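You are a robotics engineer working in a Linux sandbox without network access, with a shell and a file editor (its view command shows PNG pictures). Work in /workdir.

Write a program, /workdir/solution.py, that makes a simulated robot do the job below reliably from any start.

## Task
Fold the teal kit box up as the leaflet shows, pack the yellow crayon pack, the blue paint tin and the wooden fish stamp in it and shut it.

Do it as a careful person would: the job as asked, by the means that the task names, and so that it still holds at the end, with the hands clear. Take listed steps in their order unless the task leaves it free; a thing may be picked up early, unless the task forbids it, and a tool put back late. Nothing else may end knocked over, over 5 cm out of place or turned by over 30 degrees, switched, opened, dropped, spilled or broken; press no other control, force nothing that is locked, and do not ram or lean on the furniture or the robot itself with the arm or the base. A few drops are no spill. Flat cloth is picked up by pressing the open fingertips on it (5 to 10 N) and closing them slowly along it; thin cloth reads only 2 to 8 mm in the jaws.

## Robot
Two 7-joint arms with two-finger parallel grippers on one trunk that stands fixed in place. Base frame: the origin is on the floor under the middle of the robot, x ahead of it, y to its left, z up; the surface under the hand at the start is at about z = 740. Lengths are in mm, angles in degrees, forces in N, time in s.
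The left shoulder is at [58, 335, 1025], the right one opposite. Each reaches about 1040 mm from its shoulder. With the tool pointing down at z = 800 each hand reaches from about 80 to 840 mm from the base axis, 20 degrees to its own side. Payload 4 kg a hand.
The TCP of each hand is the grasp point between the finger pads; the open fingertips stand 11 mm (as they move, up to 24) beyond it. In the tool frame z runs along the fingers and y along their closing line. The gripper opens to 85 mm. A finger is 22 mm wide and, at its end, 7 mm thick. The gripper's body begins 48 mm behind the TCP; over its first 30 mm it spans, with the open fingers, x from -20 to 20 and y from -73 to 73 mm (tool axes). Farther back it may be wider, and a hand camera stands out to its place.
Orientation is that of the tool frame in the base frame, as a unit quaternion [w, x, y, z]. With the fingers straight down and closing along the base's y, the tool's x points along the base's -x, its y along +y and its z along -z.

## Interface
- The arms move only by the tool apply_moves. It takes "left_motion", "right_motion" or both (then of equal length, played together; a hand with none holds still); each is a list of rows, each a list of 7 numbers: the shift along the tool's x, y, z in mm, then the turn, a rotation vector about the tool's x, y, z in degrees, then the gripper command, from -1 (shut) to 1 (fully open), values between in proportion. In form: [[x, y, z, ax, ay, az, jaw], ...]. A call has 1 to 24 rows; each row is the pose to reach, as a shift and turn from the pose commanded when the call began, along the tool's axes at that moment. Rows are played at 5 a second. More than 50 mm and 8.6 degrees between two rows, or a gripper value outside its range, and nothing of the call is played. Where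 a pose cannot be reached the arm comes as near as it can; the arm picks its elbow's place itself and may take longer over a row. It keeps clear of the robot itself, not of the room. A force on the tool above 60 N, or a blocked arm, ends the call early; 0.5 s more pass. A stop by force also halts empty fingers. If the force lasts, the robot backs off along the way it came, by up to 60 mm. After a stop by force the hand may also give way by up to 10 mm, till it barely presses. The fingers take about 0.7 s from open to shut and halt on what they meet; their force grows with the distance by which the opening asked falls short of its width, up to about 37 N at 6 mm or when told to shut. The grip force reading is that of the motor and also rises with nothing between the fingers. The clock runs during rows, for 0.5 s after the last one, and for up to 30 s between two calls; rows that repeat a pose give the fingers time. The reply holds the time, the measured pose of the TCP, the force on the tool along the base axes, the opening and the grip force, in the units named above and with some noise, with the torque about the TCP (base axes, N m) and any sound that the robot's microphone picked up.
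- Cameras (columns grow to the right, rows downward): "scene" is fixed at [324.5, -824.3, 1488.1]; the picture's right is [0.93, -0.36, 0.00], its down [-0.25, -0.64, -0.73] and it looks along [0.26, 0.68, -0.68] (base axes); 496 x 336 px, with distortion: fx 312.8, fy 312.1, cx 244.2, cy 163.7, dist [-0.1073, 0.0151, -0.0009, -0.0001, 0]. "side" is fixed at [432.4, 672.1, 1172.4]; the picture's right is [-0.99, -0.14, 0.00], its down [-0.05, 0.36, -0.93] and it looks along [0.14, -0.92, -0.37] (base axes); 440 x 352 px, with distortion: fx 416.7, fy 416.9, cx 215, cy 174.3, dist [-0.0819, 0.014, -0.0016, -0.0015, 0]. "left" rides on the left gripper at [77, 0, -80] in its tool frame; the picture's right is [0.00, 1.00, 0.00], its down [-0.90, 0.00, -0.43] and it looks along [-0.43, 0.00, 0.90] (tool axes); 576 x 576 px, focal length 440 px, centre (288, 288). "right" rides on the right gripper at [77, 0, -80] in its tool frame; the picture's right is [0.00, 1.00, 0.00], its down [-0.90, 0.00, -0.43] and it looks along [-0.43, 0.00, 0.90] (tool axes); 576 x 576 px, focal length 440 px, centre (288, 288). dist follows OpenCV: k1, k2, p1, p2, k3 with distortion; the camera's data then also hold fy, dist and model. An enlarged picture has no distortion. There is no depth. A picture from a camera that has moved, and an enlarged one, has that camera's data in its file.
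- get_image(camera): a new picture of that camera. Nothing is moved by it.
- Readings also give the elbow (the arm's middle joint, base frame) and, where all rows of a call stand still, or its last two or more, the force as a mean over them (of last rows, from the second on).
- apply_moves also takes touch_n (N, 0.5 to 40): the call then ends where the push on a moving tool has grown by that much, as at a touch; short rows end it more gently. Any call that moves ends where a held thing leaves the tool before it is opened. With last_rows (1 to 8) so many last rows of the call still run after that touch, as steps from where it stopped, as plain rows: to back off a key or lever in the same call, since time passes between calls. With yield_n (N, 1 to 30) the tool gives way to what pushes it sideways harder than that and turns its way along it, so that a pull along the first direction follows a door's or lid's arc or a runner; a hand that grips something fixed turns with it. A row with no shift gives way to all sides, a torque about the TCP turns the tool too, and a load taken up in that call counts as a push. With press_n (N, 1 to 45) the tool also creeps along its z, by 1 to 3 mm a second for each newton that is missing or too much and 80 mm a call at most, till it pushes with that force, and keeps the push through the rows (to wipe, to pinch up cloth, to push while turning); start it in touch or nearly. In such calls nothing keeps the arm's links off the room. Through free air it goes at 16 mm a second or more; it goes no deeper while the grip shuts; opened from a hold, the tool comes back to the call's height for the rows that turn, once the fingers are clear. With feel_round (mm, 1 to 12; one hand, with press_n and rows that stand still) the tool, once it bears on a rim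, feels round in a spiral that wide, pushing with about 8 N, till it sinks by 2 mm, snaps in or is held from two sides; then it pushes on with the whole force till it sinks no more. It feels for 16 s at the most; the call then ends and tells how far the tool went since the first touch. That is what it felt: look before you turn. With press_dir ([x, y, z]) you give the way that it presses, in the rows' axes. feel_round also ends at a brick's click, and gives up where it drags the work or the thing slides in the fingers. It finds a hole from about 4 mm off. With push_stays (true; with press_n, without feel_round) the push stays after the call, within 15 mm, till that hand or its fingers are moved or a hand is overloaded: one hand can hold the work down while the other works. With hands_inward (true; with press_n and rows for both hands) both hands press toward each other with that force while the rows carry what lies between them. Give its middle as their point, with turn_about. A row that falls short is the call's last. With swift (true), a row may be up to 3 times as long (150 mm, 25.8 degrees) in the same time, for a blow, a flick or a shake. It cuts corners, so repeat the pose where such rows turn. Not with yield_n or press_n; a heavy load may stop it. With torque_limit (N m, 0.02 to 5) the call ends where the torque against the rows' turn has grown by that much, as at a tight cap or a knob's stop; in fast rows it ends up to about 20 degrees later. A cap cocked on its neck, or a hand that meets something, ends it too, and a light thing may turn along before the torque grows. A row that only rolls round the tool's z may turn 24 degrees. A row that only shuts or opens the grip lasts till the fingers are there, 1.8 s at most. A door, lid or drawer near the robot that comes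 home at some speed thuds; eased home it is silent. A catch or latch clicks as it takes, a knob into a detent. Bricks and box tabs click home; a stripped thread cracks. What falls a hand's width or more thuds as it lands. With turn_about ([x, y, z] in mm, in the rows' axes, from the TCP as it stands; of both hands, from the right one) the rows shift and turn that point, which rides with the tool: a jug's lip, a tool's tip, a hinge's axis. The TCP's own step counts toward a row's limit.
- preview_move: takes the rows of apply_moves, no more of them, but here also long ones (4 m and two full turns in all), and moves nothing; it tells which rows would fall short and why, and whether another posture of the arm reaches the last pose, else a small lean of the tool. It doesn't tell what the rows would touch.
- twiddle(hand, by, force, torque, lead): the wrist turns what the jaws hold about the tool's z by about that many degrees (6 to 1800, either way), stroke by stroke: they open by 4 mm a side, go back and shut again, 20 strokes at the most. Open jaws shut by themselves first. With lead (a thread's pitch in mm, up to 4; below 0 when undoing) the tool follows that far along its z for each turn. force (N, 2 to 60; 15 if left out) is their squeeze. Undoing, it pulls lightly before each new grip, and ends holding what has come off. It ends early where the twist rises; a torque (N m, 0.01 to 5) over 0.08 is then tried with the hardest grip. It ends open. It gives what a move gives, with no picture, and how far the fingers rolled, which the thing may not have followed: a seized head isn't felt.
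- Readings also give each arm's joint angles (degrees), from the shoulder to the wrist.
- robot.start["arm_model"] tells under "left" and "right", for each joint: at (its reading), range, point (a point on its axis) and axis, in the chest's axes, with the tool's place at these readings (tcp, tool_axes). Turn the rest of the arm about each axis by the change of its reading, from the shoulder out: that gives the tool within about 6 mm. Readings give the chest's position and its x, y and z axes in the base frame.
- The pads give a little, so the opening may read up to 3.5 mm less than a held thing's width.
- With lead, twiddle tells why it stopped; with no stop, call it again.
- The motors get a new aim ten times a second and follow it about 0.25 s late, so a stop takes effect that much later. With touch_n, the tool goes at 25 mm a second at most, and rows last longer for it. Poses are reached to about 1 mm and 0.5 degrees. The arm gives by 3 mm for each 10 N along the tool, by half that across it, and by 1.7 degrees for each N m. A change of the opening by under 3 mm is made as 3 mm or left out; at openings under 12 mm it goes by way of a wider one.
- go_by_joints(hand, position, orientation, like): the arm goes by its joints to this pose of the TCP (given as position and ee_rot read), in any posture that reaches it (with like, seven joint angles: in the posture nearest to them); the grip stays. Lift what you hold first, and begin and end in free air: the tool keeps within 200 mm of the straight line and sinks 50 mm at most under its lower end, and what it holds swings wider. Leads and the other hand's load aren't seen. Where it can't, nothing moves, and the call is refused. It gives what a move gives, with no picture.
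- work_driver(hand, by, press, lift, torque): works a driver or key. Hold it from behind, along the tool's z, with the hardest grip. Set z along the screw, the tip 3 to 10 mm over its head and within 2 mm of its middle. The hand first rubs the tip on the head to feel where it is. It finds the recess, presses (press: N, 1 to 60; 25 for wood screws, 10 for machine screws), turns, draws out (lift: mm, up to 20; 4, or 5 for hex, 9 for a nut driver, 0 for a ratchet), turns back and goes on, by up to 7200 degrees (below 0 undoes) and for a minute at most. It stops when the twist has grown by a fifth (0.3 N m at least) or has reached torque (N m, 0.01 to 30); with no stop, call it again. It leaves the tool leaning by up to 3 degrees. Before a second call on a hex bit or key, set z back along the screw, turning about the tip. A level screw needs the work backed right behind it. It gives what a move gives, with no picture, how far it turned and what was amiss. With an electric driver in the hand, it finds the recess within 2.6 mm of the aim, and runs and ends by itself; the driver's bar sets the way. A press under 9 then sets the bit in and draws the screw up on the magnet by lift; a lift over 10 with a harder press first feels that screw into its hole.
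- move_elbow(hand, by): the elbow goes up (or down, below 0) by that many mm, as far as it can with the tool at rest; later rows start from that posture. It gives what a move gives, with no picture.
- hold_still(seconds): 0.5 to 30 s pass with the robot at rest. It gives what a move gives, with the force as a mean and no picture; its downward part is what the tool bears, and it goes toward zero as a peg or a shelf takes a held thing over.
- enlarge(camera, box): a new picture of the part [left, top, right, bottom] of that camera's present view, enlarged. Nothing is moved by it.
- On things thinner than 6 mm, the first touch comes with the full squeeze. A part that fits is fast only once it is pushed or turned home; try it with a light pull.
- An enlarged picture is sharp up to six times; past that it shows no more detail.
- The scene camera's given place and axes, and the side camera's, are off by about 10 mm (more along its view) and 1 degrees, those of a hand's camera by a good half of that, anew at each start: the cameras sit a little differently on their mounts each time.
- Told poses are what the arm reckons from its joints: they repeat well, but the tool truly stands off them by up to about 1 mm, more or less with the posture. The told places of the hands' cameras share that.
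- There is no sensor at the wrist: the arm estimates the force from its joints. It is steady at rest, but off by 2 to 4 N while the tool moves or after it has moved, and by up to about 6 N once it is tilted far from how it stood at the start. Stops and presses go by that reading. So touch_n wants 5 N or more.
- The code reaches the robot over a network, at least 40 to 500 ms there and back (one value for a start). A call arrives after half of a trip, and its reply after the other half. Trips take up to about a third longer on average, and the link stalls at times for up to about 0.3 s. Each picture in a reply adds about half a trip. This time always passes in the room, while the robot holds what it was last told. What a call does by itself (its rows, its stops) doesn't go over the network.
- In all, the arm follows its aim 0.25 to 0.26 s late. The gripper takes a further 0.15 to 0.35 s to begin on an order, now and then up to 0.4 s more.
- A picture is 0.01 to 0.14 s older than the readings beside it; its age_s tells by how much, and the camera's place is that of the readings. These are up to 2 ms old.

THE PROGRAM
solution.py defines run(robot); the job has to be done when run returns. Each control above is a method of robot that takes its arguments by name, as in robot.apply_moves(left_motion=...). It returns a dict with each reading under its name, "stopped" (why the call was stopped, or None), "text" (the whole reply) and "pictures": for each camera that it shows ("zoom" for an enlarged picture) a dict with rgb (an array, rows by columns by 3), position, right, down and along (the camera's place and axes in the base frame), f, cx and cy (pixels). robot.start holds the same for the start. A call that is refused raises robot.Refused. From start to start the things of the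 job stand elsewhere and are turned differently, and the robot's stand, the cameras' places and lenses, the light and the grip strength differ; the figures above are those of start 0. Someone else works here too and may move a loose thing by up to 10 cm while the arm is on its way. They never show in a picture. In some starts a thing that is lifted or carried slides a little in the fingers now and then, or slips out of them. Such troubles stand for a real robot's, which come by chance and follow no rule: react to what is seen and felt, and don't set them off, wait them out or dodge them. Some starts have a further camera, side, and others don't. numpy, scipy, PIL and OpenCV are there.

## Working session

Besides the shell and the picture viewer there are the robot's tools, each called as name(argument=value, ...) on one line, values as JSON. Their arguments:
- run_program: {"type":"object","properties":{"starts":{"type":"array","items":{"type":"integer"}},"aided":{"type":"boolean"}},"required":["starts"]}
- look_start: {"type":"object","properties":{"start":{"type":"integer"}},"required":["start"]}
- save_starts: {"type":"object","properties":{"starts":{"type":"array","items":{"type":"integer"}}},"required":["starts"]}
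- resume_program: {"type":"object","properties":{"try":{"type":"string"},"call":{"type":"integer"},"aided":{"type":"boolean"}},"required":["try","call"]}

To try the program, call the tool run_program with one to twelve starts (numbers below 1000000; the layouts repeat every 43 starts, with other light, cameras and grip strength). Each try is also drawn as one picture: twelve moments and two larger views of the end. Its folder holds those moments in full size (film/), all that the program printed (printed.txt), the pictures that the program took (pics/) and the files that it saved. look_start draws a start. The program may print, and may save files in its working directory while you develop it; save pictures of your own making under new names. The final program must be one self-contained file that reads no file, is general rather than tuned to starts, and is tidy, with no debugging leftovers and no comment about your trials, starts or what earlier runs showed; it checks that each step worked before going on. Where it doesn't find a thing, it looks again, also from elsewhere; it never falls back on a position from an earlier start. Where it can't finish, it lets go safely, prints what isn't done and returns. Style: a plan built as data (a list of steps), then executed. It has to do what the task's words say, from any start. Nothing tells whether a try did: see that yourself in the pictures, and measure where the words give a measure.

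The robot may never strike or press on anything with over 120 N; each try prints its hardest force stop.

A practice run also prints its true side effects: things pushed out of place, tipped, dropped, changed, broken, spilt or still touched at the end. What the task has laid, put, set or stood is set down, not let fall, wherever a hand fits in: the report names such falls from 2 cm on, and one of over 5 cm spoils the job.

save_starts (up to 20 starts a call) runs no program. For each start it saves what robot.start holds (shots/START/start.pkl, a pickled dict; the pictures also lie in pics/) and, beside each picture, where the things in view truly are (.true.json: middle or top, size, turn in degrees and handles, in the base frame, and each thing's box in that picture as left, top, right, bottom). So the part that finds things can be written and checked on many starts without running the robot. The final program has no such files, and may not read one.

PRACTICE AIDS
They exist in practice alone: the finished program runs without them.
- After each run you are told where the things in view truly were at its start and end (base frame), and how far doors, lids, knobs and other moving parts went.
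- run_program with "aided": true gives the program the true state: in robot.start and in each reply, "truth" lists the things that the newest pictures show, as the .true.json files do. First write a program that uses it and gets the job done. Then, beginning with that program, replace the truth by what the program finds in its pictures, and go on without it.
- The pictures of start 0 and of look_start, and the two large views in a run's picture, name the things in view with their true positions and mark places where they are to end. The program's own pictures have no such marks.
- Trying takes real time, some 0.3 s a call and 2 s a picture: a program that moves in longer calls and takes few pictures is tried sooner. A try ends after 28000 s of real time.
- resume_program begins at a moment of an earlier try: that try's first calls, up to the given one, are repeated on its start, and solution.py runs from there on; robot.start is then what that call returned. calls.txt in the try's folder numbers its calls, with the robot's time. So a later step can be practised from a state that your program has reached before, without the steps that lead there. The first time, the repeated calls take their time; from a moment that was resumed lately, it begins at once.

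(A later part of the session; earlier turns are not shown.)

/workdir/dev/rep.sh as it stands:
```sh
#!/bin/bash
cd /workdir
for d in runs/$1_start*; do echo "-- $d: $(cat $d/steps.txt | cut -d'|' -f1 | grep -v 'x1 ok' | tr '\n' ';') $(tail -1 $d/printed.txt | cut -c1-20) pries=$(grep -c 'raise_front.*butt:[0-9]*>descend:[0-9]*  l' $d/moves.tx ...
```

run_program(starts=[4,1,11,12,14,15,16,18], aided=true)

```text
start 4: the program ran to its end; ended at 1071 s after 407 calls; force stops 0; side effects: none; picture: runs/059_start4/film.png
truly, at the start (base frame, mm): teal kit box middle [514.0, -53.0, 741.0], turned 168.0 degrees; yellow crayon pack middle [606.0, 248.0, 757.0], turned -99.0 degrees; teal kit box inside top [514.0, -55.0, 743.0], turned 168.0 degrees; blue paint tin middle [522.0, 261.0, 757.0], turned -99.0 degrees; wooden fish stamp middle [440.0, 273.0, 758.0], turned -99.0 degrees; goods board middle [522.0, 261.0, 744.0], turned -99.0 degrees; teal kit box right side middle [399.0, -29.0, 741.0], turned to 0.0 degrees (shut 90.0, open 0.0); teal kit box back wall middle [489.0, -174.0, 741.0], turned to -0.0 degrees (shut 90.0, open 0.0); teal kit box right back ear middle [374.0, -149.0, 741.0], turned to 0.0 degrees (shut 90.0, open 0.0); teal kit box front wall middle [540.0, 68.0, 741.0], turned to -0.0 degrees (shut 90.0, open 0.0); teal kit box right front ear middle [424.0, 91.0, 741.0], turned to -0.0 degrees (shut 90.0, open 0.0); teal kit box left side middle [630.0, -77.0, 741.0], turned to 0.0 degrees (shut 90.0, open 0.0); teal kit box left back ear middle [605.0, -197.0, 741.0], turned to 0.0 degrees (shut 90.0, open 0.0); teal kit box inner wall middle [552.0, 126.0, 741.0], turned to -0.0 degrees (shut 90.0, open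 0.0); teal kit box wall top middle [546.0, 97.0, 741.0], turned to -0.0 degrees (shut 90.0, open 0.0); teal kit box lid middle [465.0, -289.0, 741.0], turned to 0.0 degrees (shut 90.0, open 0.0)
truly, at the end (base frame, mm): teal kit box middle [498.0, -109.0, 741.0], turned -180.0 degrees; yellow crayon pack middle [470.0, -86.0, 752.0], turned 180.0 degrees; teal kit box inside top [498.0, -111.0, 743.0], turned -180.0 degrees; blue paint tin middle [500.0, -161.0, 752.0], turned 180.0 degrees; wooden fish stamp middle [551.0, -86.0, 753.0], turned -89.0 degrees; teal kit box wall top middle [497.0, -15.0, 795.0], turned to 81.7 degrees (shut 90.0, open 0.0); teal kit box lid middle [498.0, -116.0, 794.0], turned to 92.5 degrees (shut 90.0, open 0.0); teal kit box lid flap middle [497.0, -24.0, 771.0], turned to 87.4 degrees (shut 90.0, open 0.0); teal kit box inner wall middle [497.0, -19.0, 769.0], turned to 97.4 degrees (shut 90.0, open 0.0); teal kit box front wall middle [497.0, -12.0, 768.0], turned to 89.5 degrees (shut 90.0, open 0.0); teal kit box left front ear middle [560.0, -15.0, 768.0], turned to 89.6 degrees (shut 90.0, open 0.0); goods board middle [522.0, 261.0, 744.0], turned -99.0 degrees; teal kit box right front ear middle [435.0, -16.0, 768.0], turned to 89.6 degrees (shut 90.0, open 0.0); teal kit box left lid wing middle [584.0, -112.0, 773.0], turned to 92.3 degrees (shut 90.0, open 0.0); teal kit box right lid wing middle [411.0, -113.0, 773.0], turned to 89.3 degrees (shut 90.0, open 0.0); teal kit box left side middle [590.0, -108.0, 768.0], turned to 89.6 degrees (shut 90.0, open 0.0)
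truly, parts that move: teal kit box right side turns from 90 (shut) to 0 (open) degrees: 0 at the start, 0 to 157.8 on the way, 90.1 at the end; teal kit box back wall turns from 90 (shut) to 0 (open) degrees: -0 at the start, -0.1 to 90.5 on the way, 88.7 at the end; teal kit box right back ear turns from 90 (shut) to 0 (open) degrees: 0 at the start, -68 to 162.8 on the way, 94.7 at the end; teal kit box front wall turns from 90 (shut) to 0 (open) degrees: -0 at the start, -0 to 90.6 on the way, 89.5 at the end; teal kit box right front ear turns from 90 (shut) to 0 (open) degrees: -0 at the start, -68.1 to 160.3 on the way, 89.6 at the end; teal kit box left side turns from 90 (shut) to 0 (open) degrees: 0 at the start, 0 to 155.3 on the way, 89.6 at the end; teal kit box left back ear turns from 90 (shut) to 0 (open) degrees: 0 at the start, -59.2 to 159.4 on the way, 91.8 at the end; teal kit box inner wall turns from 90 (shut) to 0 (open) degrees: -0 at the start, -0 to 110.1 on the way, 97.4 at the end
[65] t=163 fold the near side up x2 ok 
[289] t=688 fold the lid's wings and flap up x2 ok 
ALL DONE

start 1: the program ran to its end; ended at 942 s after 369 calls; force stops 0; side effects: none; picture: runs/059_start1/film.png
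truly, at the start (base frame, mm): teal kit box middle [589.0, -253.0, 741.0], turned -166.0 degrees; yellow crayon pack middle [706.0, 66.0, 757.0], turned -93.0 degrees; teal kit box inside top [589.0, -255.0, 743.0], turned -166.0 degrees; blue paint tin middle [621.0, 70.0, 757.0], turned -93.0 degrees; wooden fish stamp middle [539.0, 74.0, 758.0], turned -93.0 degrees; teal kit box right side middle [474.0, -282.0, 741.0], turned to -0.0 degrees (shut 90.0, open 0.0); teal kit box right front ear middle [445.0, -163.0, 741.0], turned to -0.0 degrees (shut 90.0, open 0.0); teal kit box front wall middle [559.0, -134.0, 741.0], turned to -0.0 degrees (shut 90.0, open 0.0); teal kit box right back ear middle [504.0, -401.0, 741.0], turned to 0.0 degrees (shut 90.0, open 0.0); teal kit box wall top middle [552.0, -105.0, 741.0], turned to -0.0 degrees (shut 90.0, open 0.0); teal kit box back wall middle [619.0, -373.0, 741.0], turned to -0.0 degrees (shut 90.0, open 0.0); teal kit box inner wall middle [545.0, -76.0, 741.0], turned to -0.0 degrees (shut 90.0, open 0.0); teal kit box left side middle [704.0, -225.0, 741.0], turned to 0.0 degrees (shut 90.0, open 0.0); teal kit box left front ear middle [674.0, -106.0, 741.0], turned to -0.0 degrees (shut 90.0, open 0.0); goods board middle [621.0, 70.0, 744.0], turned -93.0 degrees; teal kit box left back ear middle [733.0, -343.0, 741.0], turned to 0.0 degrees (shut 90.0, open 0.0)
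truly, at the end (base frame, mm): teal kit box middle [573.0, -127.0, 741.0], turned -179.0 degrees; yellow crayon pack middle [546.0, -102.0, 752.0], turned -179.0 degrees; teal kit box inside top [573.0, -129.0, 743.0], turned -179.0 degrees; blue paint tin middle [578.0, -177.0, 752.0], turned -180.0 degrees; wooden fish stamp middle [625.0, -102.0, 753.0], turned -90.0 degrees; teal kit box wall top middle [571.0, -34.0, 795.0], turned to 81.0 degrees (shut 90.0, open 0.0); teal kit box lid middle [574.0, -134.0, 794.0], turned to 92.4 degrees (shut 90.0, open 0.0); teal kit box lid flap middle [571.0, -42.0, 772.0], turned to 87.4 degrees (shut 90.0, open 0.0); teal kit box inner wall middle [571.0, -38.0, 769.0], turned to 98.1 degrees (shut 90.0, open 0.0); teal kit box front wall middle [571.0, -31.0, 768.0], turned to 89.5 degrees (shut 90.0, open 0.0); teal kit box left front ear middle [633.0, -32.0, 768.0], turned to 89.6 degrees (shut 90.0, open 0.0); teal kit box right front ear middle [509.0, -36.0, 768.0], turned to 89.6 degrees (shut 90.0, open 0.0); teal kit box left lid wing middle [659.0, -129.0, 773.0], turned to 93.0 degrees (shut 90.0, open 0.0); teal kit box right lid wing middle [486.0, -133.0, 773.0], turned to 89.4 degrees (shut 90.0, open 0.0); teal kit box left side middle [665.0, -125.0, 768.0], turned to 89.6 degrees (shut 90.0, open 0.0); teal kit box right side middle [482.0, -130.0, 768.0], turned to 89.7 degrees (shut 90.0, open 0.0)
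truly, parts that move: teal kit box right side turns from 90 (shut) to 0 (open) degrees: -0 at the start, -0 to 157.4 on the way, 89.7 at the end; teal kit box right front ear turns from 90 (shut) to 0 (open) degrees: -0 at the start, -66.5 to 160.1 on the way, 89.6 at the end; teal kit box front wall turns from 90 (shut) to 0 (open) degrees: -0 at the start, -0 to 90.6 on the way, 89.5 at the end; teal kit box right back ear turns from 90 (shut) to 0 (open) degrees: 0 at the start, -66.4 to 160.5 on the way, 92 at the end; teal kit box wall top turns from 90 (shut) to 0 (open) degrees: -0 at the start, -0 to 98 on the way, 81 at the end; teal kit box back wall turns from 90 (shut) to 0 (open) degrees: -0 at the start, -0.3 to 90.5 on the way, 88.9 at the end; teal kit box inner wall turns from 90 (shut) to 0 (open) degrees: -0 at the start, -0 to 105.7 on the way, 98.1 at the end; teal kit box left side turns from 90 (shut) to 0 (open) degrees: 0 at the start, 0 to 152.9 on the way, 89.6 at the end
ALL DONE

start 11: the program ran to its end; ended at 923 s after 352 calls; force stops 0; side effects: none; picture: runs/059_start11/film.png
truly, at the start (base frame, mm): teal kit box middle [579.0, -87.0, 741.0], turned -179.0 degrees; yellow crayon pack middle [670.0, 222.0, 757.0], turned -84.0 degrees; teal kit box inside top [579.0, -88.0, 743.0], turned -179.0 degrees; blue paint tin middle [585.0, 213.0, 757.0], turned -84.0 degrees; wooden fish stamp middle [503.0, 204.0, 758.0], turned -84.0 degrees; teal kit box right side middle [461.0, -88.0, 741.0], turned to 0.0 degrees (shut 90.0, open 0.0); teal kit box right back ear middle [463.0, -211.0, 741.0], turned to 0.0 degrees (shut 90.0, open 0.0); goods board middle [585.0, 213.0, 744.0], turned -84.0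 degrees; teal kit box back wall middle [581.0, -210.0, 741.0], turned to -0.0 degrees (shut 90.0, open 0.0); teal kit box right front ear middle [460.0, 35.0, 741.0], turned to -0.0 degrees (shut 90.0, open 0.0); teal kit box inner wall middle [577.0, 96.0, 741.0], turned to -0.0 degrees (shut 90.0, open 0.0); teal kit box right lid wing middle [474.0, -333.0, 741.0], turned to 0.0 degrees (shut 90.0, open 0.0); teal kit box wall top middle [577.0, 67.0, 741.0], turned to -0.0 degrees (shut 90.0, open 0.0); teal kit box front wall middle [578.0, 37.0, 741.0], turned to -0.0 degrees (shut 90.0, open 0.0); teal kit box lid middle [582.0, -328.0, 741.0], turned to 0.0 degrees (shut 90.0, open 0.0); teal kit box left side middle [697.0, -85.0, 741.0], turned to 0.0 degrees (shut 90.0, open 0.0)
truly, at the end (base frame, mm): teal kit box middle [522.0, -106.0, 741.0], turned -180.0 degrees; yellow crayon pack middle [493.0, -80.0, 752.0], turned 179.0 degrees; teal kit box inside top [522.0, -108.0, 743.0], turned -180.0 degrees; blue paint tin middle [522.0, -156.0, 752.0], turned 180.0 degrees; wooden fish stamp middle [575.0, -82.0, 753.0], turned -89.0 degrees; teal kit box wall top middle [522.0, -13.0, 795.0], turned to 80.3 degrees (shut 90.0, open 0.0); teal kit box lid middle [522.0, -113.0, 794.0], turned to 92.6 degrees (shut 90.0, open 0.0); teal kit box lid flap middle [522.0, -21.0, 771.0], turned to 87.2 degrees (shut 90.0, open 0.0); teal kit box inner wall middle [522.0, -17.0, 770.0], turned to 98.8 degrees (shut 90.0, open 0.0); teal kit box front wall middle [522.0, -10.0, 768.0], turned to 89.6 degrees (shut 90.0, open 0.0); teal kit box right front ear middle [460.0, -13.0, 768.0], turned to 89.6 degrees (shut 90.0, open 0.0); teal kit box left front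 ear middle [584.0, -13.0, 768.0], turned to 89.6 degrees (shut 90.0, open 0.0); teal kit box right lid wing middle [435.0, -110.0, 773.0], turned to 89.2 degrees (shut 90.0, open 0.0); teal kit box left lid wing middle [608.0, -110.0, 773.0], turned to 93.0 degrees (shut 90.0, open 0.0); goods board middle [585.0, 213.0, 744.0], turned -84.0 degrees; teal kit box right side middle [431.0, -106.0, 768.0], turned to 90.2 degrees (shut 90.0, open 0.0)
truly, parts that move: teal kit box right side turns from 90 (shut) to 0 (open) degrees: 0 at the start, 0 to 157.9 on the way, 90.2 at the end; teal kit box right back ear turns from 90 (shut) to 0 (open) degrees: 0 at the start, -68.3 to 161.9 on the way, 93.4 at the end; teal kit box back wall turns from 90 (shut) to 0 (open) degrees: -0 at the start, -0.1 to 90.5 on the way, 88.1 at the end; teal kit box right front ear turns from 90 (shut) to 0 (open) degrees: -0 at the start, -68.3 to 160 on the way, 89.6 at the end; teal kit box inner wall turns from 90 (shut) to 0 (open) degrees: -0 at the start, -1.6 to 109.4 on the way, 98.8 at the end; teal kit box right lid wing turns from 90 (shut) to 0 (open) degrees: 0 at the start, -0.1 to 161.7 on the way, 89.2 at the end; teal kit box wall top turns from 90 (shut) to 0 (open) degrees: -0 at the start, -0 to 97.7 on the way, 80.3 at the end; teal kit box front wall turns from 90 (shut) to 0 (open) degrees: -0 at the start, -0 to 90.6 on the way, 89.6 at the end
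ALL DONE

start 12: the program ran to its end; ended at 898 s after 350 calls; force stops 0; side effects: none; picture: runs/059_start12/film.png
truly, at the start (base frame, mm): teal kit box middle [511.0, -103.0, 741.0], turned 177.0 degrees; yellow crayon pack middle [589.0, 227.0, 757.0], turned -92.0 degrees; teal kit box inside top [511.0, -104.0, 743.0], turned 177.0 degrees; blue paint tin middle [504.0, 230.0, 757.0], turned -92.0 degrees; wooden fish stamp middle [421.0, 233.0, 758.0], turned -92.0 degrees; teal kit box right back ear middle [387.0, -219.0, 741.0], turned to 0.0 degrees (shut 90.0, open 0.0); teal kit box right side middle [393.0, -97.0, 741.0], turned to 0.0 degrees (shut 90.0, open 0.0); teal kit box back wall middle [505.0, -226.0, 741.0], turned to -0.0 degrees (shut 90.0, open 0.0); goods board middle [504.0, 230.0, 744.0], turned -92.0 degrees; teal kit box right lid wing middle [391.0, -342.0, 741.0], turned to 0.0 degrees (shut 90.0, open 0.0); teal kit box lid middle [499.0, -344.0, 741.0], turned to 0.0 degrees (shut 90.0, open 0.0); teal kit box right front ear middle [398.0, 25.0, 741.0], turned to -0.0 degrees (shut 90.0, open 0.0); teal kit box left back ear middle [623.0, -230.0, 741.0], turned to 0.0 degrees (shut 90.0, open 0.0); teal kit box front wall middle [516.0, 21.0, 741.0], turned to -0.0 degrees (shut 90.0, open 0.0); teal kit box left side middle [629.0, -108.0, 741.0], turned to 0.0 degrees (shut 90.0, open 0.0); teal kit box inner wall middle [519.0, 80.0, 741.0], turned to -0.0 degrees (shut 90.0, open 0.0)
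truly, at the end (base frame, mm): teal kit box middle [496.0, -108.0, 741.0], turned -180.0 degrees; yellow crayon pack middle [469.0, -83.0, 752.0], turned 179.0 degrees; teal kit box inside top [496.0, -110.0, 743.0], turned -180.0 degrees; blue paint tin middle [499.0, -159.0, 752.0], turned 179.0 degrees; wooden fish stamp middle [549.0, -84.0, 753.0], turned -89.0 degrees; teal kit box wall top middle [496.0, -15.0, 795.0], turned to 79.8 degrees (shut 90.0, open 0.0); teal kit box lid middle [496.0, -115.0, 794.0], turned to 92.7 degrees (shut 90.0, open 0.0); goods board middle [504.0, 230.0, 744.0], turned -92.0 degrees; teal kit box lid flap middle [496.0, -23.0, 771.0], turned to 87.2 degrees (shut 90.0, open 0.0); teal kit box inner wall middle [496.0, -18.0, 770.0], turned to 99.3 degrees (shut 90.0, open 0.0); teal kit box front wall middle [496.0, -11.0, 768.0], turned to 89.6 degrees (shut 90.0, open 0.0); teal kit box left front ear middle [558.0, -14.0, 768.0], turned to 89.6 degrees (shut 90.0, open 0.0); teal kit box right front ear middle [434.0, -15.0, 768.0], turned to 89.6 degrees (shut 90.0, open 0.0); teal kit box left lid wing middle [582.0, -111.0, 773.0], turned to 92.6 degrees (shut 90.0, open 0.0); teal kit box right lid wing middle [409.0, -112.0, 773.0], turned to 89.3 degrees (shut 90.0, open 0.0); teal kit box right side middle [405.0, -108.0, 768.0], turned to 90.1 degrees (shut 90.0, open 0.0)
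truly, parts that move: teal kit box right back ear turns from 90 (shut) to 0 (open) degrees: 0 at the start, -68.4 to 160.9 on the way, 92.7 at the end; teal kit box right side turns from 90 (shut) to 0 (open) degrees: 0 at the start, 0 to 157.9 on the way, 90.1 at the end; teal kit box back wall turns from 90 (shut) to 0 (open) degrees: -0 at the start, -0.1 to 90.5 on the way, 87.8 at the end; teal kit box right lid wing turns from 90 (shut) to 0 (open) degrees: 0 at the start, 0 to 162.9 on the way, 89.3 at the end; teal kit box lid turns from 90 (shut) to 0 (open) degrees: 0 at the start, -3.5 to 92.7 on the way, 92.7 at the end; teal kit box right front ear turns from 90 (shut) to 0 (open) degrees: -0 at the start, -68.4 to 161.1 on the way, 89.6 at the end; teal kit box left back ear turns from 90 (shut) to 0 (open) degrees: 0 at the start, -59.8 to 160.4 on the way, 92.1 at the end; teal kit box front wall turns from 90 (shut) to 0 (open) degrees: -0 at the start, -0 to 90.6 on the way, 89.6 at the end
ALL DONE

start 14: the program ran to its end; ended at 970 s after 364 calls; force stops 0; side effects: none; picture: runs/059_start14/film.png
truly, at the start (base frame, mm): teal kit box middle [548.0, -165.0, 741.0], turned 174.0 degrees; yellow crayon pack middle [646.0, 158.0, 757.0], turned -94.0 degrees; teal kit box inside top [548.0, -166.0, 743.0], turned 174.0 degrees; blue paint tin middle [561.0, 165.0, 757.0], turned -94.0 degrees; wooden fish stamp middle [479.0, 171.0, 758.0], turned -94.0 degrees; teal kit box back wall middle [536.0, -287.0, 741.0], turned to -0.0 degrees (shut 90.0, open 0.0); teal kit box right side middle [430.0, -153.0, 741.0], turned to 0.0 degrees (shut 90.0, open 0.0); teal kit box right back ear middle [418.0,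 -275.0, 741.0], turned to 0.0 degrees (shut 90.0, open 0.0); teal kit box left side middle [665.0, -176.0, 741.0], turned to 0.0 degrees (shut 90.0, open 0.0); teal kit box left back ear middle [653.0, -298.0, 741.0], turned to 0.0 degrees (shut 90.0, open 0.0); teal kit box front wall middle [560.0, -42.0, 741.0], turned to -0.0 degrees (shut 90.0, open 0.0); teal kit box right front ear middle [442.0, -31.0, 741.0], turned to -0.0 degrees (shut 90.0, open 0.0); teal kit box lid middle [524.0, -405.0, 741.0], turned to 0.0 degrees (shut 90.0, open 0.0); teal kit box right lid wing middle [417.0, -398.0, 741.0], turned to 0.0 degrees (shut 90.0, open 0.0); teal kit box wall top middle [563.0, -12.0, 741.0], turned to -0.0 degrees (shut 90.0, open 0.0); teal kit box left front ear middle [677.0, -54.0, 741.0], turned to -0.0 degrees (shut 90.0, open 0.0)
truly, at the end (base frame, mm): teal kit box middle [526.0, -93.0, 741.0], turned -180.0 degrees; yellow crayon pack middle [500.0, -69.0, 752.0], turned 180.0 degrees; teal kit box inside top [526.0, -94.0, 743.0], turned -180.0 degrees; blue paint tin middle [528.0, -145.0, 752.0], turned 180.0 degrees; wooden fish stamp middle [583.0, -71.0, 753.0], turned -89.0 degrees; teal kit box wall top middle [526.0, 1.0, 795.0], turned to 81.3 degrees (shut 90.0, open 0.0); teal kit box lid middle [526.0, -100.0, 793.0], turned to 93.2 degrees (shut 90.0, open 0.0); teal kit box lid flap middle [526.0, -7.0, 769.0], turned to 86.7 degrees (shut 90.0, open 0.0); teal kit box inner wall middle [526.0, -3.0, 769.0], turned to 97.8 degrees (shut 90.0, open 0.0); teal kit box front wall middle [526.0, 4.0, 768.0], turned to 89.5 degrees (shut 90.0, open 0.0); goods board middle [561.0, 165.0, 744.0], turned -94.0 degrees; teal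 kit box left front ear middle [588.0, 1.0, 768.0], turned to 89.6 degrees (shut 90.0, open 0.0); teal kit box right front ear middle [464.0, 1.0, 768.0], turned to 89.6 degrees (shut 90.0, open 0.0); teal kit box left lid wing middle [612.0, -96.0, 772.0], turned to 92.6 degrees (shut 90.0, open 0.0); teal kit box right lid wing middle [439.0, -97.0, 772.0], turned to 90.0 degrees (shut 90.0, open 0.0); teal kit box right side middle [434.0, -93.0, 768.0], turned to 90.5 degrees (shut 90.0, open 0.0)
truly, parts that move: teal kit box back wall turns from 90 (shut) to 0 (open) degrees: -0 at the start, -0.1 to 90.5 on the way, 87.9 at the end; teal kit box right side turns from 90 (shut) to 0 (open) degrees: 0 at the start, 0 to 158.4 on the way, 90.5 at the end; teal kit box right back ear turns from 90 (shut) to 0 (open) degrees: 0 at the start, -69.9 to 160.1 on the way, 92.4 at the end; teal kit box left side turns from 90 (shut) to 0 (open) degrees: 0 at the start, 0 to 151.6 on the way, 89.6 at the end; teal kit box left back ear turns from 90 (shut) to 0 (open) degrees: 0 at the start, -46.1 to 159.9 on the way, 92.1 at the end; teal kit box front wall turns from 90 (shut) to 0 (open) degrees: -0 at the start, -0 to 90.6 on the way, 89.5 at the end; teal kit box right front ear turns from 90 (shut) to 0 (open) degrees: -0 at the start, -69.9 to 161.3 on the way, 89.6 at the end; teal kit box lid turns from 90 (shut) to 0 (open) degrees: 0 at the start, -0.9 to 93.2 on the way, 93.2 at the end
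ALL DONE

start 15: the program ran to its end; ended at 993 s after 360 calls; force stops 0; side effects: none; picture: runs/059_start15/film.png
truly, at the start (base frame, mm): teal kit box middle [583.0, -42.0, 741.0], turned -174.0 degrees; yellow crayon pack middle [764.0, 293.0, 757.0], turned -76.0 degrees; teal kit box inside top [584.0, -44.0, 743.0], turned -174.0 degrees; blue paint tin middle [682.0, 273.0, 757.0], turned -76.0 degrees; wooden fish stamp middle [601.0, 253.0, 758.0], turned -76.0 degrees; teal kit box right side middle [466.0, -55.0, 741.0], turned to -0.0 degrees (shut 90.0, open 0.0); teal kit box right back ear middle [479.0, -177.0, 741.0], turned to 0.0 degrees (shut 90.0, open 0.0); teal kit box back wall middle [597.0, -164.0, 741.0], turned to -0.0 degrees (shut 90.0, open 0.0); teal kit box right front ear middle [453.0, 67.0, 741.0], turned to -0.0 degrees (shut 90.0, open 0.0); teal kit box right lid wing middle [503.0, -297.0, 741.0], turned to 0.0 degrees (shut 90.0, open 0.0); teal kit box front wall middle [570.0, 81.0, 741.0], turned to -0.0 degrees (shut 90.0, open 0.0); teal kit box lid middle [610.0, -282.0, 741.0], turned to 0.0 degrees (shut 90.0, open 0.0); teal kit box wall top middle [567.0, 110.0, 741.0], turned to -0.0 degrees (shut 90.0, open 0.0); teal kit box left side middle [701.0, -29.0, 741.0], turned to 0.0 degrees (shut 90.0, open 0.0); teal kit box left back ear middle [714.0, -151.0, 741.0], turned to 0.0 degrees (shut 90.0, open 0.0); teal kit box inner wall middle [563.0, 140.0, 741.0], turned to -0.0 degrees (shut 90.0, open 0.0)
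truly, at the end (base frame, mm): teal kit box middle [570.0, -108.0, 741.0], turned 179.0 degrees; yellow crayon pack middle [542.0, -82.0, 752.0], turned 178.0 degrees; teal kit box inside top [570.0, -110.0, 743.0], turned 179.0 degrees; blue paint tin middle [570.0, -158.0, 752.0], turned 177.0 degrees; wooden fish stamp middle [622.0, -84.0, 753.0], turned -91.0 degrees; teal kit box wall top middle [571.0, -14.0, 795.0], turned to 80.9 degrees (shut 90.0, open 0.0); teal kit box lid middle [570.0, -115.0, 794.0], turned to 92.5 degrees (shut 90.0, open 0.0); teal kit box lid flap middle [571.0, -23.0, 772.0], turned to 87.3 degrees (shut 90.0, open 0.0); teal kit box inner wall middle [571.0, -18.0, 769.0], turned to 98.2 degrees (shut 90.0, open 0.0); teal kit box front wall middle [571.0, -11.0, 768.0], turned to 89.5 degrees (shut 90.0, open 0.0); teal kit box right front ear middle [509.0, -14.0, 768.0], turned to 89.6 degrees (shut 90.0, open 0.0); teal kit box left front ear middle [633.0, -15.0, 768.0], turned to 89.6 degrees (shut 90.0, open 0.0); teal kit box right lid wing middle [483.0, -111.0, 773.0], turned to 89.2 degrees (shut 90.0, open 0.0); teal kit box left lid wing middle [656.0, -112.0, 773.0], turned to 92.6 degrees (shut 90.0, open 0.0); teal kit box right side middle [479.0, -107.0, 768.0], turned to 90.8 degrees (shut 90.0, open 0.0); teal kit box left side middle [662.0, -109.0, 768.0], turned to 89.6 degrees (shut 90.0, open 0.0)
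truly, parts that move: teal kit box right side turns from 90 (shut) to 0 (open) degrees: -0 at the start, -0 to 158.1 on the way, 90.8 at the end; teal kit box right back ear turns from 90 (shut) to 0 (open) degrees: 0 at the start, -69.1 to 162.6 on the way, 94 at the end; teal kit box back wall turns from 90 (shut) to 0 (open) degrees: -0 at the start, -0.1 to 90.5 on the way, 86.9 at the end; teal kit box right front ear turns from 90 (shut) to 0 (open) degrees: -0 at the start, -69.2 to 162 on the way, 89.6 at the end; teal kit box right lid wing turns from 90 (shut) to 0 (open) degrees: 0 at the start, -0.1 to 161.8 on the way, 89.2 at the end; teal kit box front wall turns from 90 (shut) to 0 (open) degrees: -0 at the start, -0 to 90.6 on the way, 89.5 at the end; teal kit box lid turns from 90 (shut) to 0 (open) degrees: 0 at the start, -6.7 to 92.5 on the way, 92.5 at the end; teal kit box wall top turns from 90 (shut) to 0 (open) degrees: -0 at the start, -0 to 98.1 on the way, 80.9 at the end
ALL DONE

start 16: the program ran to its end; ended at 924 s after 387 calls; force stops 0; side effects: none; picture: runs/059_start16/film.png
truly, at the start (base frame, mm): teal kit box middle [613.0, -187.0, 741.0], turned -171.0 degrees; yellow crayon pack middle [611.0, 172.0, 757.0], turned -98.0 degrees; teal kit box inside top [613.0, -189.0, 743.0], turned -171.0 degrees; blue paint tin middle [527.0, 183.0, 757.0], turned -98.0 degrees; wooden fish stamp middle [445.0, 194.0, 758.0], turned -98.0 degrees; goods board middle [527.0, 183.0, 744.0], turned -98.0 degrees; teal kit box right side middle [496.0, -206.0, 741.0], turned to 0.0 degrees (shut 90.0, open 0.0); teal kit box right front ear middle [477.0, -85.0, 741.0], turned to -0.0 degrees (shut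 90.0, open 0.0); teal kit box right back ear middle [516.0, -327.0, 741.0], turned to 0.0 degrees (shut 90.0, open 0.0); teal kit box inner wall middle [584.0, -7.0, 741.0], turned to -0.0 degrees (shut 90.0, open 0.0); teal kit box front wall middle [593.0, -66.0, 741.0], turned to -0.0 degrees (shut 90.0, open 0.0); teal kit box wall top middle [589.0, -36.0, 741.0], turned to -0.0 degrees (shut 90.0, open 0.0); teal kit box back wall middle [632.0, -309.0, 741.0], turned to -0.0 degrees (shut 90.0, open 0.0)
truly, at the end (base frame, mm): teal kit box middle [497.0, -95.0, 741.0], turned -179.0 degrees; yellow crayon pack middle [470.0, -72.0, 752.0], turned -179.0 degrees; teal kit box inside top [497.0, -97.0, 743.0], turned -179.0 degrees; blue paint tin middle [500.0, -148.0, 752.0], turned -180.0 degrees; wooden fish stamp middle [556.0, -73.0, 753.0], turned -87.0 degrees; teal kit box wall top middle [496.0, -2.0, 795.0], turned to 81.3 degrees (shut 90.0, open 0.0); teal kit box lid middle [497.0, -102.0, 793.0], turned to 92.8 degrees (shut 90.0, open 0.0); teal kit box lid flap middle [496.0, -10.0, 770.0], turned to 87.0 degrees (shut 90.0, open 0.0); goods board middle [527.0, 182.0, 744.0], turned -97.0 degrees; teal kit box inner wall middle [496.0, -6.0, 769.0], turned to 97.8 degrees (shut 90.0, open 0.0); teal kit box front wall middle [496.0, 2.0, 768.0], turned to 89.5 degrees (shut 90.0, open 0.0); teal kit box left front ear middle [559.0, -1.0, 768.0], turned to 89.6 degrees (shut 90.0, open 0.0); teal kit box right front ear middle [434.0, -2.0, 768.0], turned to 89.6 degrees (shut 90.0, open 0.0); teal kit box left lid wing middle [583.0, -98.0, 773.0], turned to 93.2 degrees (shut 90.0, open 0.0); teal kit box right lid wing middle [410.0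, -100.0, 772.0], turned to 89.2 degrees (shut 90.0, open 0.0); teal kit box left side middle [589.0, -94.0, 768.0], turned to 89.5 degrees (shut 90.0, open 0.0)
truly, parts that move: teal kit box right side turns from 90 (shut) to 0 (open) degrees: 0 at the start, 0 to 158.9 on the way, 90.1 at the end; teal kit box right front ear turns from 90 (shut) to 0 (open) degrees: -0 at the start, -71.4 to 163 on the way, 89.6 at the end; teal kit box right back ear turns from 90 (shut) to 0 (open) degrees: 0 at the start, -71.3 to 161.2 on the way, 92.3 at the end; teal kit box inner wall turns from 90 (shut) to 0 (open) degrees: -0 at the start, -0 to 108.7 on the way, 97.8 at the end; teal kit box front wall turns from 90 (shut) to 0 (open) degrees: -0 at the start, -0 to 90.6 on the way, 89.5 at the end; teal kit box wall top turns from 90 (shut) to 0 (open) degrees: -0 at the start, -0 to 97.6 on the way, 81.3 at the end; teal kit box back wall turns from 90 (shut) to 0 (open) degrees: -0 at the start, -0.1 to 90.5 on the way, 88.9 at the end; teal kit box right lid wing turns from 90 (shut) to 0 (open) degrees: 0 at the start, 0 to 160.6 on the way, 89.2 at the end
[269] t=568 fold the lid's wings and flap up x2 ok 
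ALL DONE

start 18: the program ran to its end; ended at 1005 s after 386 calls; force stops 0; side effects: none; picture: runs/059_start18/film.png
truly, at the start (base frame, mm): teal kit box middle [636.0, -200.0, 741.0], turned -179.0 degrees; yellow crayon pack middle [662.0, 119.0, 757.0], turned -79.0 degrees; teal kit box inside top [636.0, -201.0, 743.0], turned -179.0 degrees; blue paint tin middle [578.0, 103.0, 757.0], turned -79.0 degrees; wooden fish stamp middle [497.0, 87.0, 758.0], turned -79.0 degrees; teal kit box right side middle [518.0, -203.0, 741.0], turned to 0.0 degrees (shut 90.0, open 0.0); teal kit box right back ear middle [521.0, -325.0, 741.0], turned to 0.0 degrees (shut 90.0, open 0.0); teal kit box right front ear middle [515.0, -80.0, 741.0], turned to -0.0 degrees (shut 90.0, open 0.0); teal kit box back wall middle [639.0, -323.0, 741.0], turned to -0.0 degrees (shut 90.0, open 0.0); teal kit box right lid wing middle [534.0, -447.0, 741.0], turned to 0.0 degrees (shut 90.0, open 0.0); teal kit box front wall middle [633.0, -77.0, 741.0], turned to -0.0 degrees (shut 90.0, open 0.0); teal kit box lid middle [642.0, -441.0, 741.0], turned to 0.0 degrees (shut 90.0, open 0.0); goods board middle [578.0, 103.0, 744.0], turned -79.0 degrees; teal kit box wall top middle [632.0, -47.0, 741.0], turned to -0.0 degrees (shut 90.0, open 0.0); teal kit box inner wall middle [632.0, -17.0, 741.0], turned to -0.0 degrees (shut 90.0, open 0.0); teal kit box left side middle [754.0, -197.0, 741.0], turned to 0.0 degrees (shut 90.0, open 0.0)
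truly, at the end (base frame, mm): teal kit box middle [526.0, -114.0, 741.0], turned -179.0 degrees; yellow crayon pack middle [495.0, -88.0, 752.0], turned 180.0 degrees; teal kit box inside top [526.0, -116.0, 743.0], turned -179.0 degrees; blue paint tin middle [525.0, -164.0, 752.0], turned 179.0 degrees; wooden fish stamp middle [577.0, -90.0, 753.0], turned -92.0 degrees; teal kit box wall top middle [525.0, -21.0, 795.0], turned to 79.9 degrees (shut 90.0, open 0.0); teal kit box lid middle [526.0, -121.0, 793.0], turned to 93.1 degrees (shut 90.0, open 0.0); teal kit box lid flap middle [525.0, -29.0, 769.0], turned to 86.7 degrees (shut 90.0, open 0.0); teal kit box inner wall middle [525.0, -24.0, 770.0], turned to 99.2 degrees (shut 90.0, open 0.0); teal kit box front wall middle [525.0, -17.0, 768.0], turned to 89.6 degrees (shut 90.0, open 0.0); teal kit box left front ear middle [587.0, -20.0, 768.0], turned to 89.6 degrees (shut 90.0, open 0.0); teal kit box right front ear middle [463.0, -22.0, 768.0], turned to 89.6 degrees (shut 90.0, open 0.0); teal kit box left lid wing middle [612.0, -117.0, 772.0], turned to 93.4 degrees (shut 90.0, open 0.0); teal kit box right lid wing middle [439.0, -119.0, 772.0], turned to 89.6 degrees (shut 90.0, open 0.0); teal kit box right side middle [435.0, -115.0, 768.0], turned to 90.6 degrees (shut 90.0, open 0.0); teal kit box left side middle [617.0, -113.0, 768.0], turned to 89.6 degrees (shut 90.0, open 0.0)
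truly, parts that move: teal kit box right side turns from 90 (shut) to 0 (open) degrees: 0 at the start, 0 to 158.5 on the way, 90.6 at the end; teal kit box right back ear turns from 90 (shut) to 0 (open) degrees: 0 at the start, -70.1 to 164.1 on the way, 94 at the end; teal kit box right front ear turns from 90 (shut) to 0 (open) degrees: -0 at the start, -70.2 to 162.5 on the way, 89.6 at the end; teal kit box back wall turns from 90 (shut) to 0 (open) degrees: -0 at the start, -0.1 to 90.5 on the way, 86.5 at the end; teal kit box right lid wing turns from 90 (shut) to 0 (open) degrees: 0 at the start, 0 to 162.9 on the way, 89.6 at the end; teal kit box front wall turns from 90 (shut) to 0 (open) degrees: -0 at the start, -0 to 90.5 on the way, 89.6 at the end; teal kit box lid turns from 90 (shut) to 0 (open) degrees: 0 at the start, -10 to 93.1 on the way, 93.1 at the end; teal kit box wall top turns from 90 (shut) to 0 (open) degrees: -0 at the start, -0 to 97.9 on the way, 79.9 at the end
[66] t=148 fold the near side up x2 ok 
ALL DONE
```

```bash
cd /workdir; dev/rep.sh 059 | grep -e '--' | cut -c1-200; for s in 4 18; do sed -n "/== fold the near side up #1/,/== slide/p" runs/059_start$s/moves.txt | grep -E '==|pry:7|bear' | grep -v descend | sed 's/fold:[0-9]*>bend:[0-9]*>//; s/fold:[0-9]*>hold:[0-9]*>//' | cut -c1-130; done; grep -c 'draw_clear' runs/059_*/moves.txt; for s in 4 16; do sed -n "/== fold the lid's wings and flap up #1/,/== fold.*#2/p" runs/059_start$s/moves.txt | grep -E 'fit 2' | tail -1 | cut -c100-; done
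```

```text
-- runs/059_start1:  ALL DONE pries=4
-- runs/059_start11:  ALL DONE pries=4
-- runs/059_start12:  ALL DONE pries=4
-- runs/059_start14:  ALL DONE pries=4
-- runs/059_start15:  ALL DONE pries=4
-- runs/059_start16: [269] t=568 fold the lid's wings and flap up x2 ok ; ALL DONE pries=4
-- runs/059_start18: [66] t=148 fold the near side up x2 ok ; ALL DONE pries=4
-- runs/059_start4: [65] t=163 fold the near side up x2 ok ;[289] t=688 fold the lid's wings and flap up x2 ok ; ALL DONE pries=4
== fold the near side up #1
[19] 52 bear:515  l:[26.  20.4  3.5] F[ 0.3 -0.4 26.6] g0  box[-0.2  0. ] -0.2
[20] 53 bear:515  l:[26.  20.4  3.5] F[-2.   1.4 30.4] g0  box[-0.2  0. ] -0.2
[24] 62 pry:759>butt:736  r:[-161.8    0.1    0.4] F[ 1.3 -0.9  9.7] g0  box[-0.2  0. ] -0.2
[25] 64 pry:759>butt:739  r:[-154.5    1.5    0.5] F[-12.   -0.7  12.9] g0  box[-0.2  0. ] -0.2
[26] 66 pry:763  r:[-152.1    0.6    0.6] F[-11.3   0.6   4.8] g0  box[ 1.9 -0.5] 0.8
[27] 67 pry:763  r:[-148.1   -0.3    0.5] F[-13.8  -1.5   4.7] g0  box[ 6.  -0.7] 0.8
[28] 68 pry:763  r:[-145.4   -0.3    0.5] F[-15.1  -1.7   5.8] g0  box[ 9.  -0.1] 0.8
[29] 74 pry:769  r:[-138.6    0.6   51. ] F[-0.5 -0.3  0.1] g0  box[ 2.5 -0.2] 1.8
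== fold the near side up #2
[46] 117 bear:515  l:[25.2 21.4  3.4] F[-2.6  1.3 28.6] g0  box[-0.7  0.3] 0.5
[47] 118 bear:515  l:[25.1 21.4  3.3] F[-0.7  0.6 29.1] g0  box[-0.7  0.3] 0.5
[51] 127 pry:759>butt:736  r:[-162.7    0.7   -0. ] F[-0.8 -2.6  9.2] g0  box[-0.7  0.3] 0.5
[52] 129 pry:759>butt:739  r:[-155.     1.7    0.3] F[-13.   -2.8   9.7] g0  box[-0.7  0.3] 0.5
[53] 130 pry:763  r:[-154.1    1.1    0.6] F[-15.3   0.    1.5] g0  box[0.3 0.4] 0.5
[54] 135 pry:769  r:[-138.9   -0.2   51.1] F[0.3 1.5 1.3] g0 nS=16 box[1.5 0. ] 0.5
== slide the blank within reach #1
== fold the near side up #1
[19] 37 bear:515  l:[25.5 21.   3.9] F[-1.8  3.2 24.8] g0  box[ 1.1 -1.2] -0.1
[20] 38 bear:515  l:[25.5 21.1  3.8] F[-0.7  2.4 28.2] g0  box[ 1.1 -1.2] -0.1
[21] 40 bear:515  l:[25.6 21.   3.9] F[ 0.2  1.8 28.9] g0  box[ 1.1 -1.2] -0.1
[25] 48 pry:759>butt:736  r:[-162.3   -0.9    0.1] F[-1.4 -0.7  8.2] g0  box[ 1.1 -1.2] -0.1
[26] 50 pry:759>butt:739  r:[-154.4    0.1    0.2] F[-16.3   0.   12.1] g0  box[ 1.1 -1.2] -0.1
[27] 52 pry:763  r:[-151.8   -0.1    0.4] F[-14.8  -0.6   3.2] g0  box[ 4.1 -1.3] 0.9
[28] 53 pry:763  r:[-149.4    0.1    0.4] F[-15.3  -0.2   4.2] g0  box[ 6.1 -1.3] 0.9
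[29] 57 pry:769  r:[-138.1   -0.1   52. ] F[ 0.6 -0.3 -1.2] g0  box[ 0.5 -1.3] 0.9
== fold the near side up #2
[46] 102 bear:515  l:[26.7 21.   4.2] F[-0.3 -0.8 21.8] g0  box[ 1.3 -2.2] 0.2
[47] 103 bear:515  l:[26.7 21.1  4. ] F[-2.8  2.7 27.7] g0  box[ 1.3 -2.2] 0.2
[48] 104 bear:515  l:[26.7 21.   4.1] F[ 1.7 -2.  28. ] g0  box[ 1.3 -2.2] 0.2
[52] 113 pry:759>butt:736  r:[-162.    -0.9    0.1] F[-2.  -0.1 10.3] g0  box[ 1.3 -2.2] 0.2
[53] 115 pry:759>butt:739  r:[-154.3    0.1    0.4] F[-18.6  -2.8  13.2] g0  box[ 1.3 -2.2] 0.2
[54] 117 pry:763  r:[-151.8   -0.     0.2] F[-15.6  -2.2   5.1] g0  box[ 3.4 -1.3] 0.2
[55] 121 pry:769  r:[-138.    -0.9   51.8] F[ 2.4  0.7 -1.4] g0 nS=20 box[ 1.2 -1.4] 1.2
== slide the blank within reach #1
runs/059_start1/moves.txt:0
runs/059_start11/moves.txt:0
runs/059_start12/moves.txt:0
runs/059_start14/moves.txt:0
runs/059_start15/moves.txt:0
runs/059_start16/moves.txt:0
runs/059_start18/moves.txt:0
runs/059_start4/moves.txt:0
=90 h0=90 h1=82 h2=98 FL=78 fW=94 nW=1
=90 h1=82 h2=98 FL=80 fW=95 nW=-1
```

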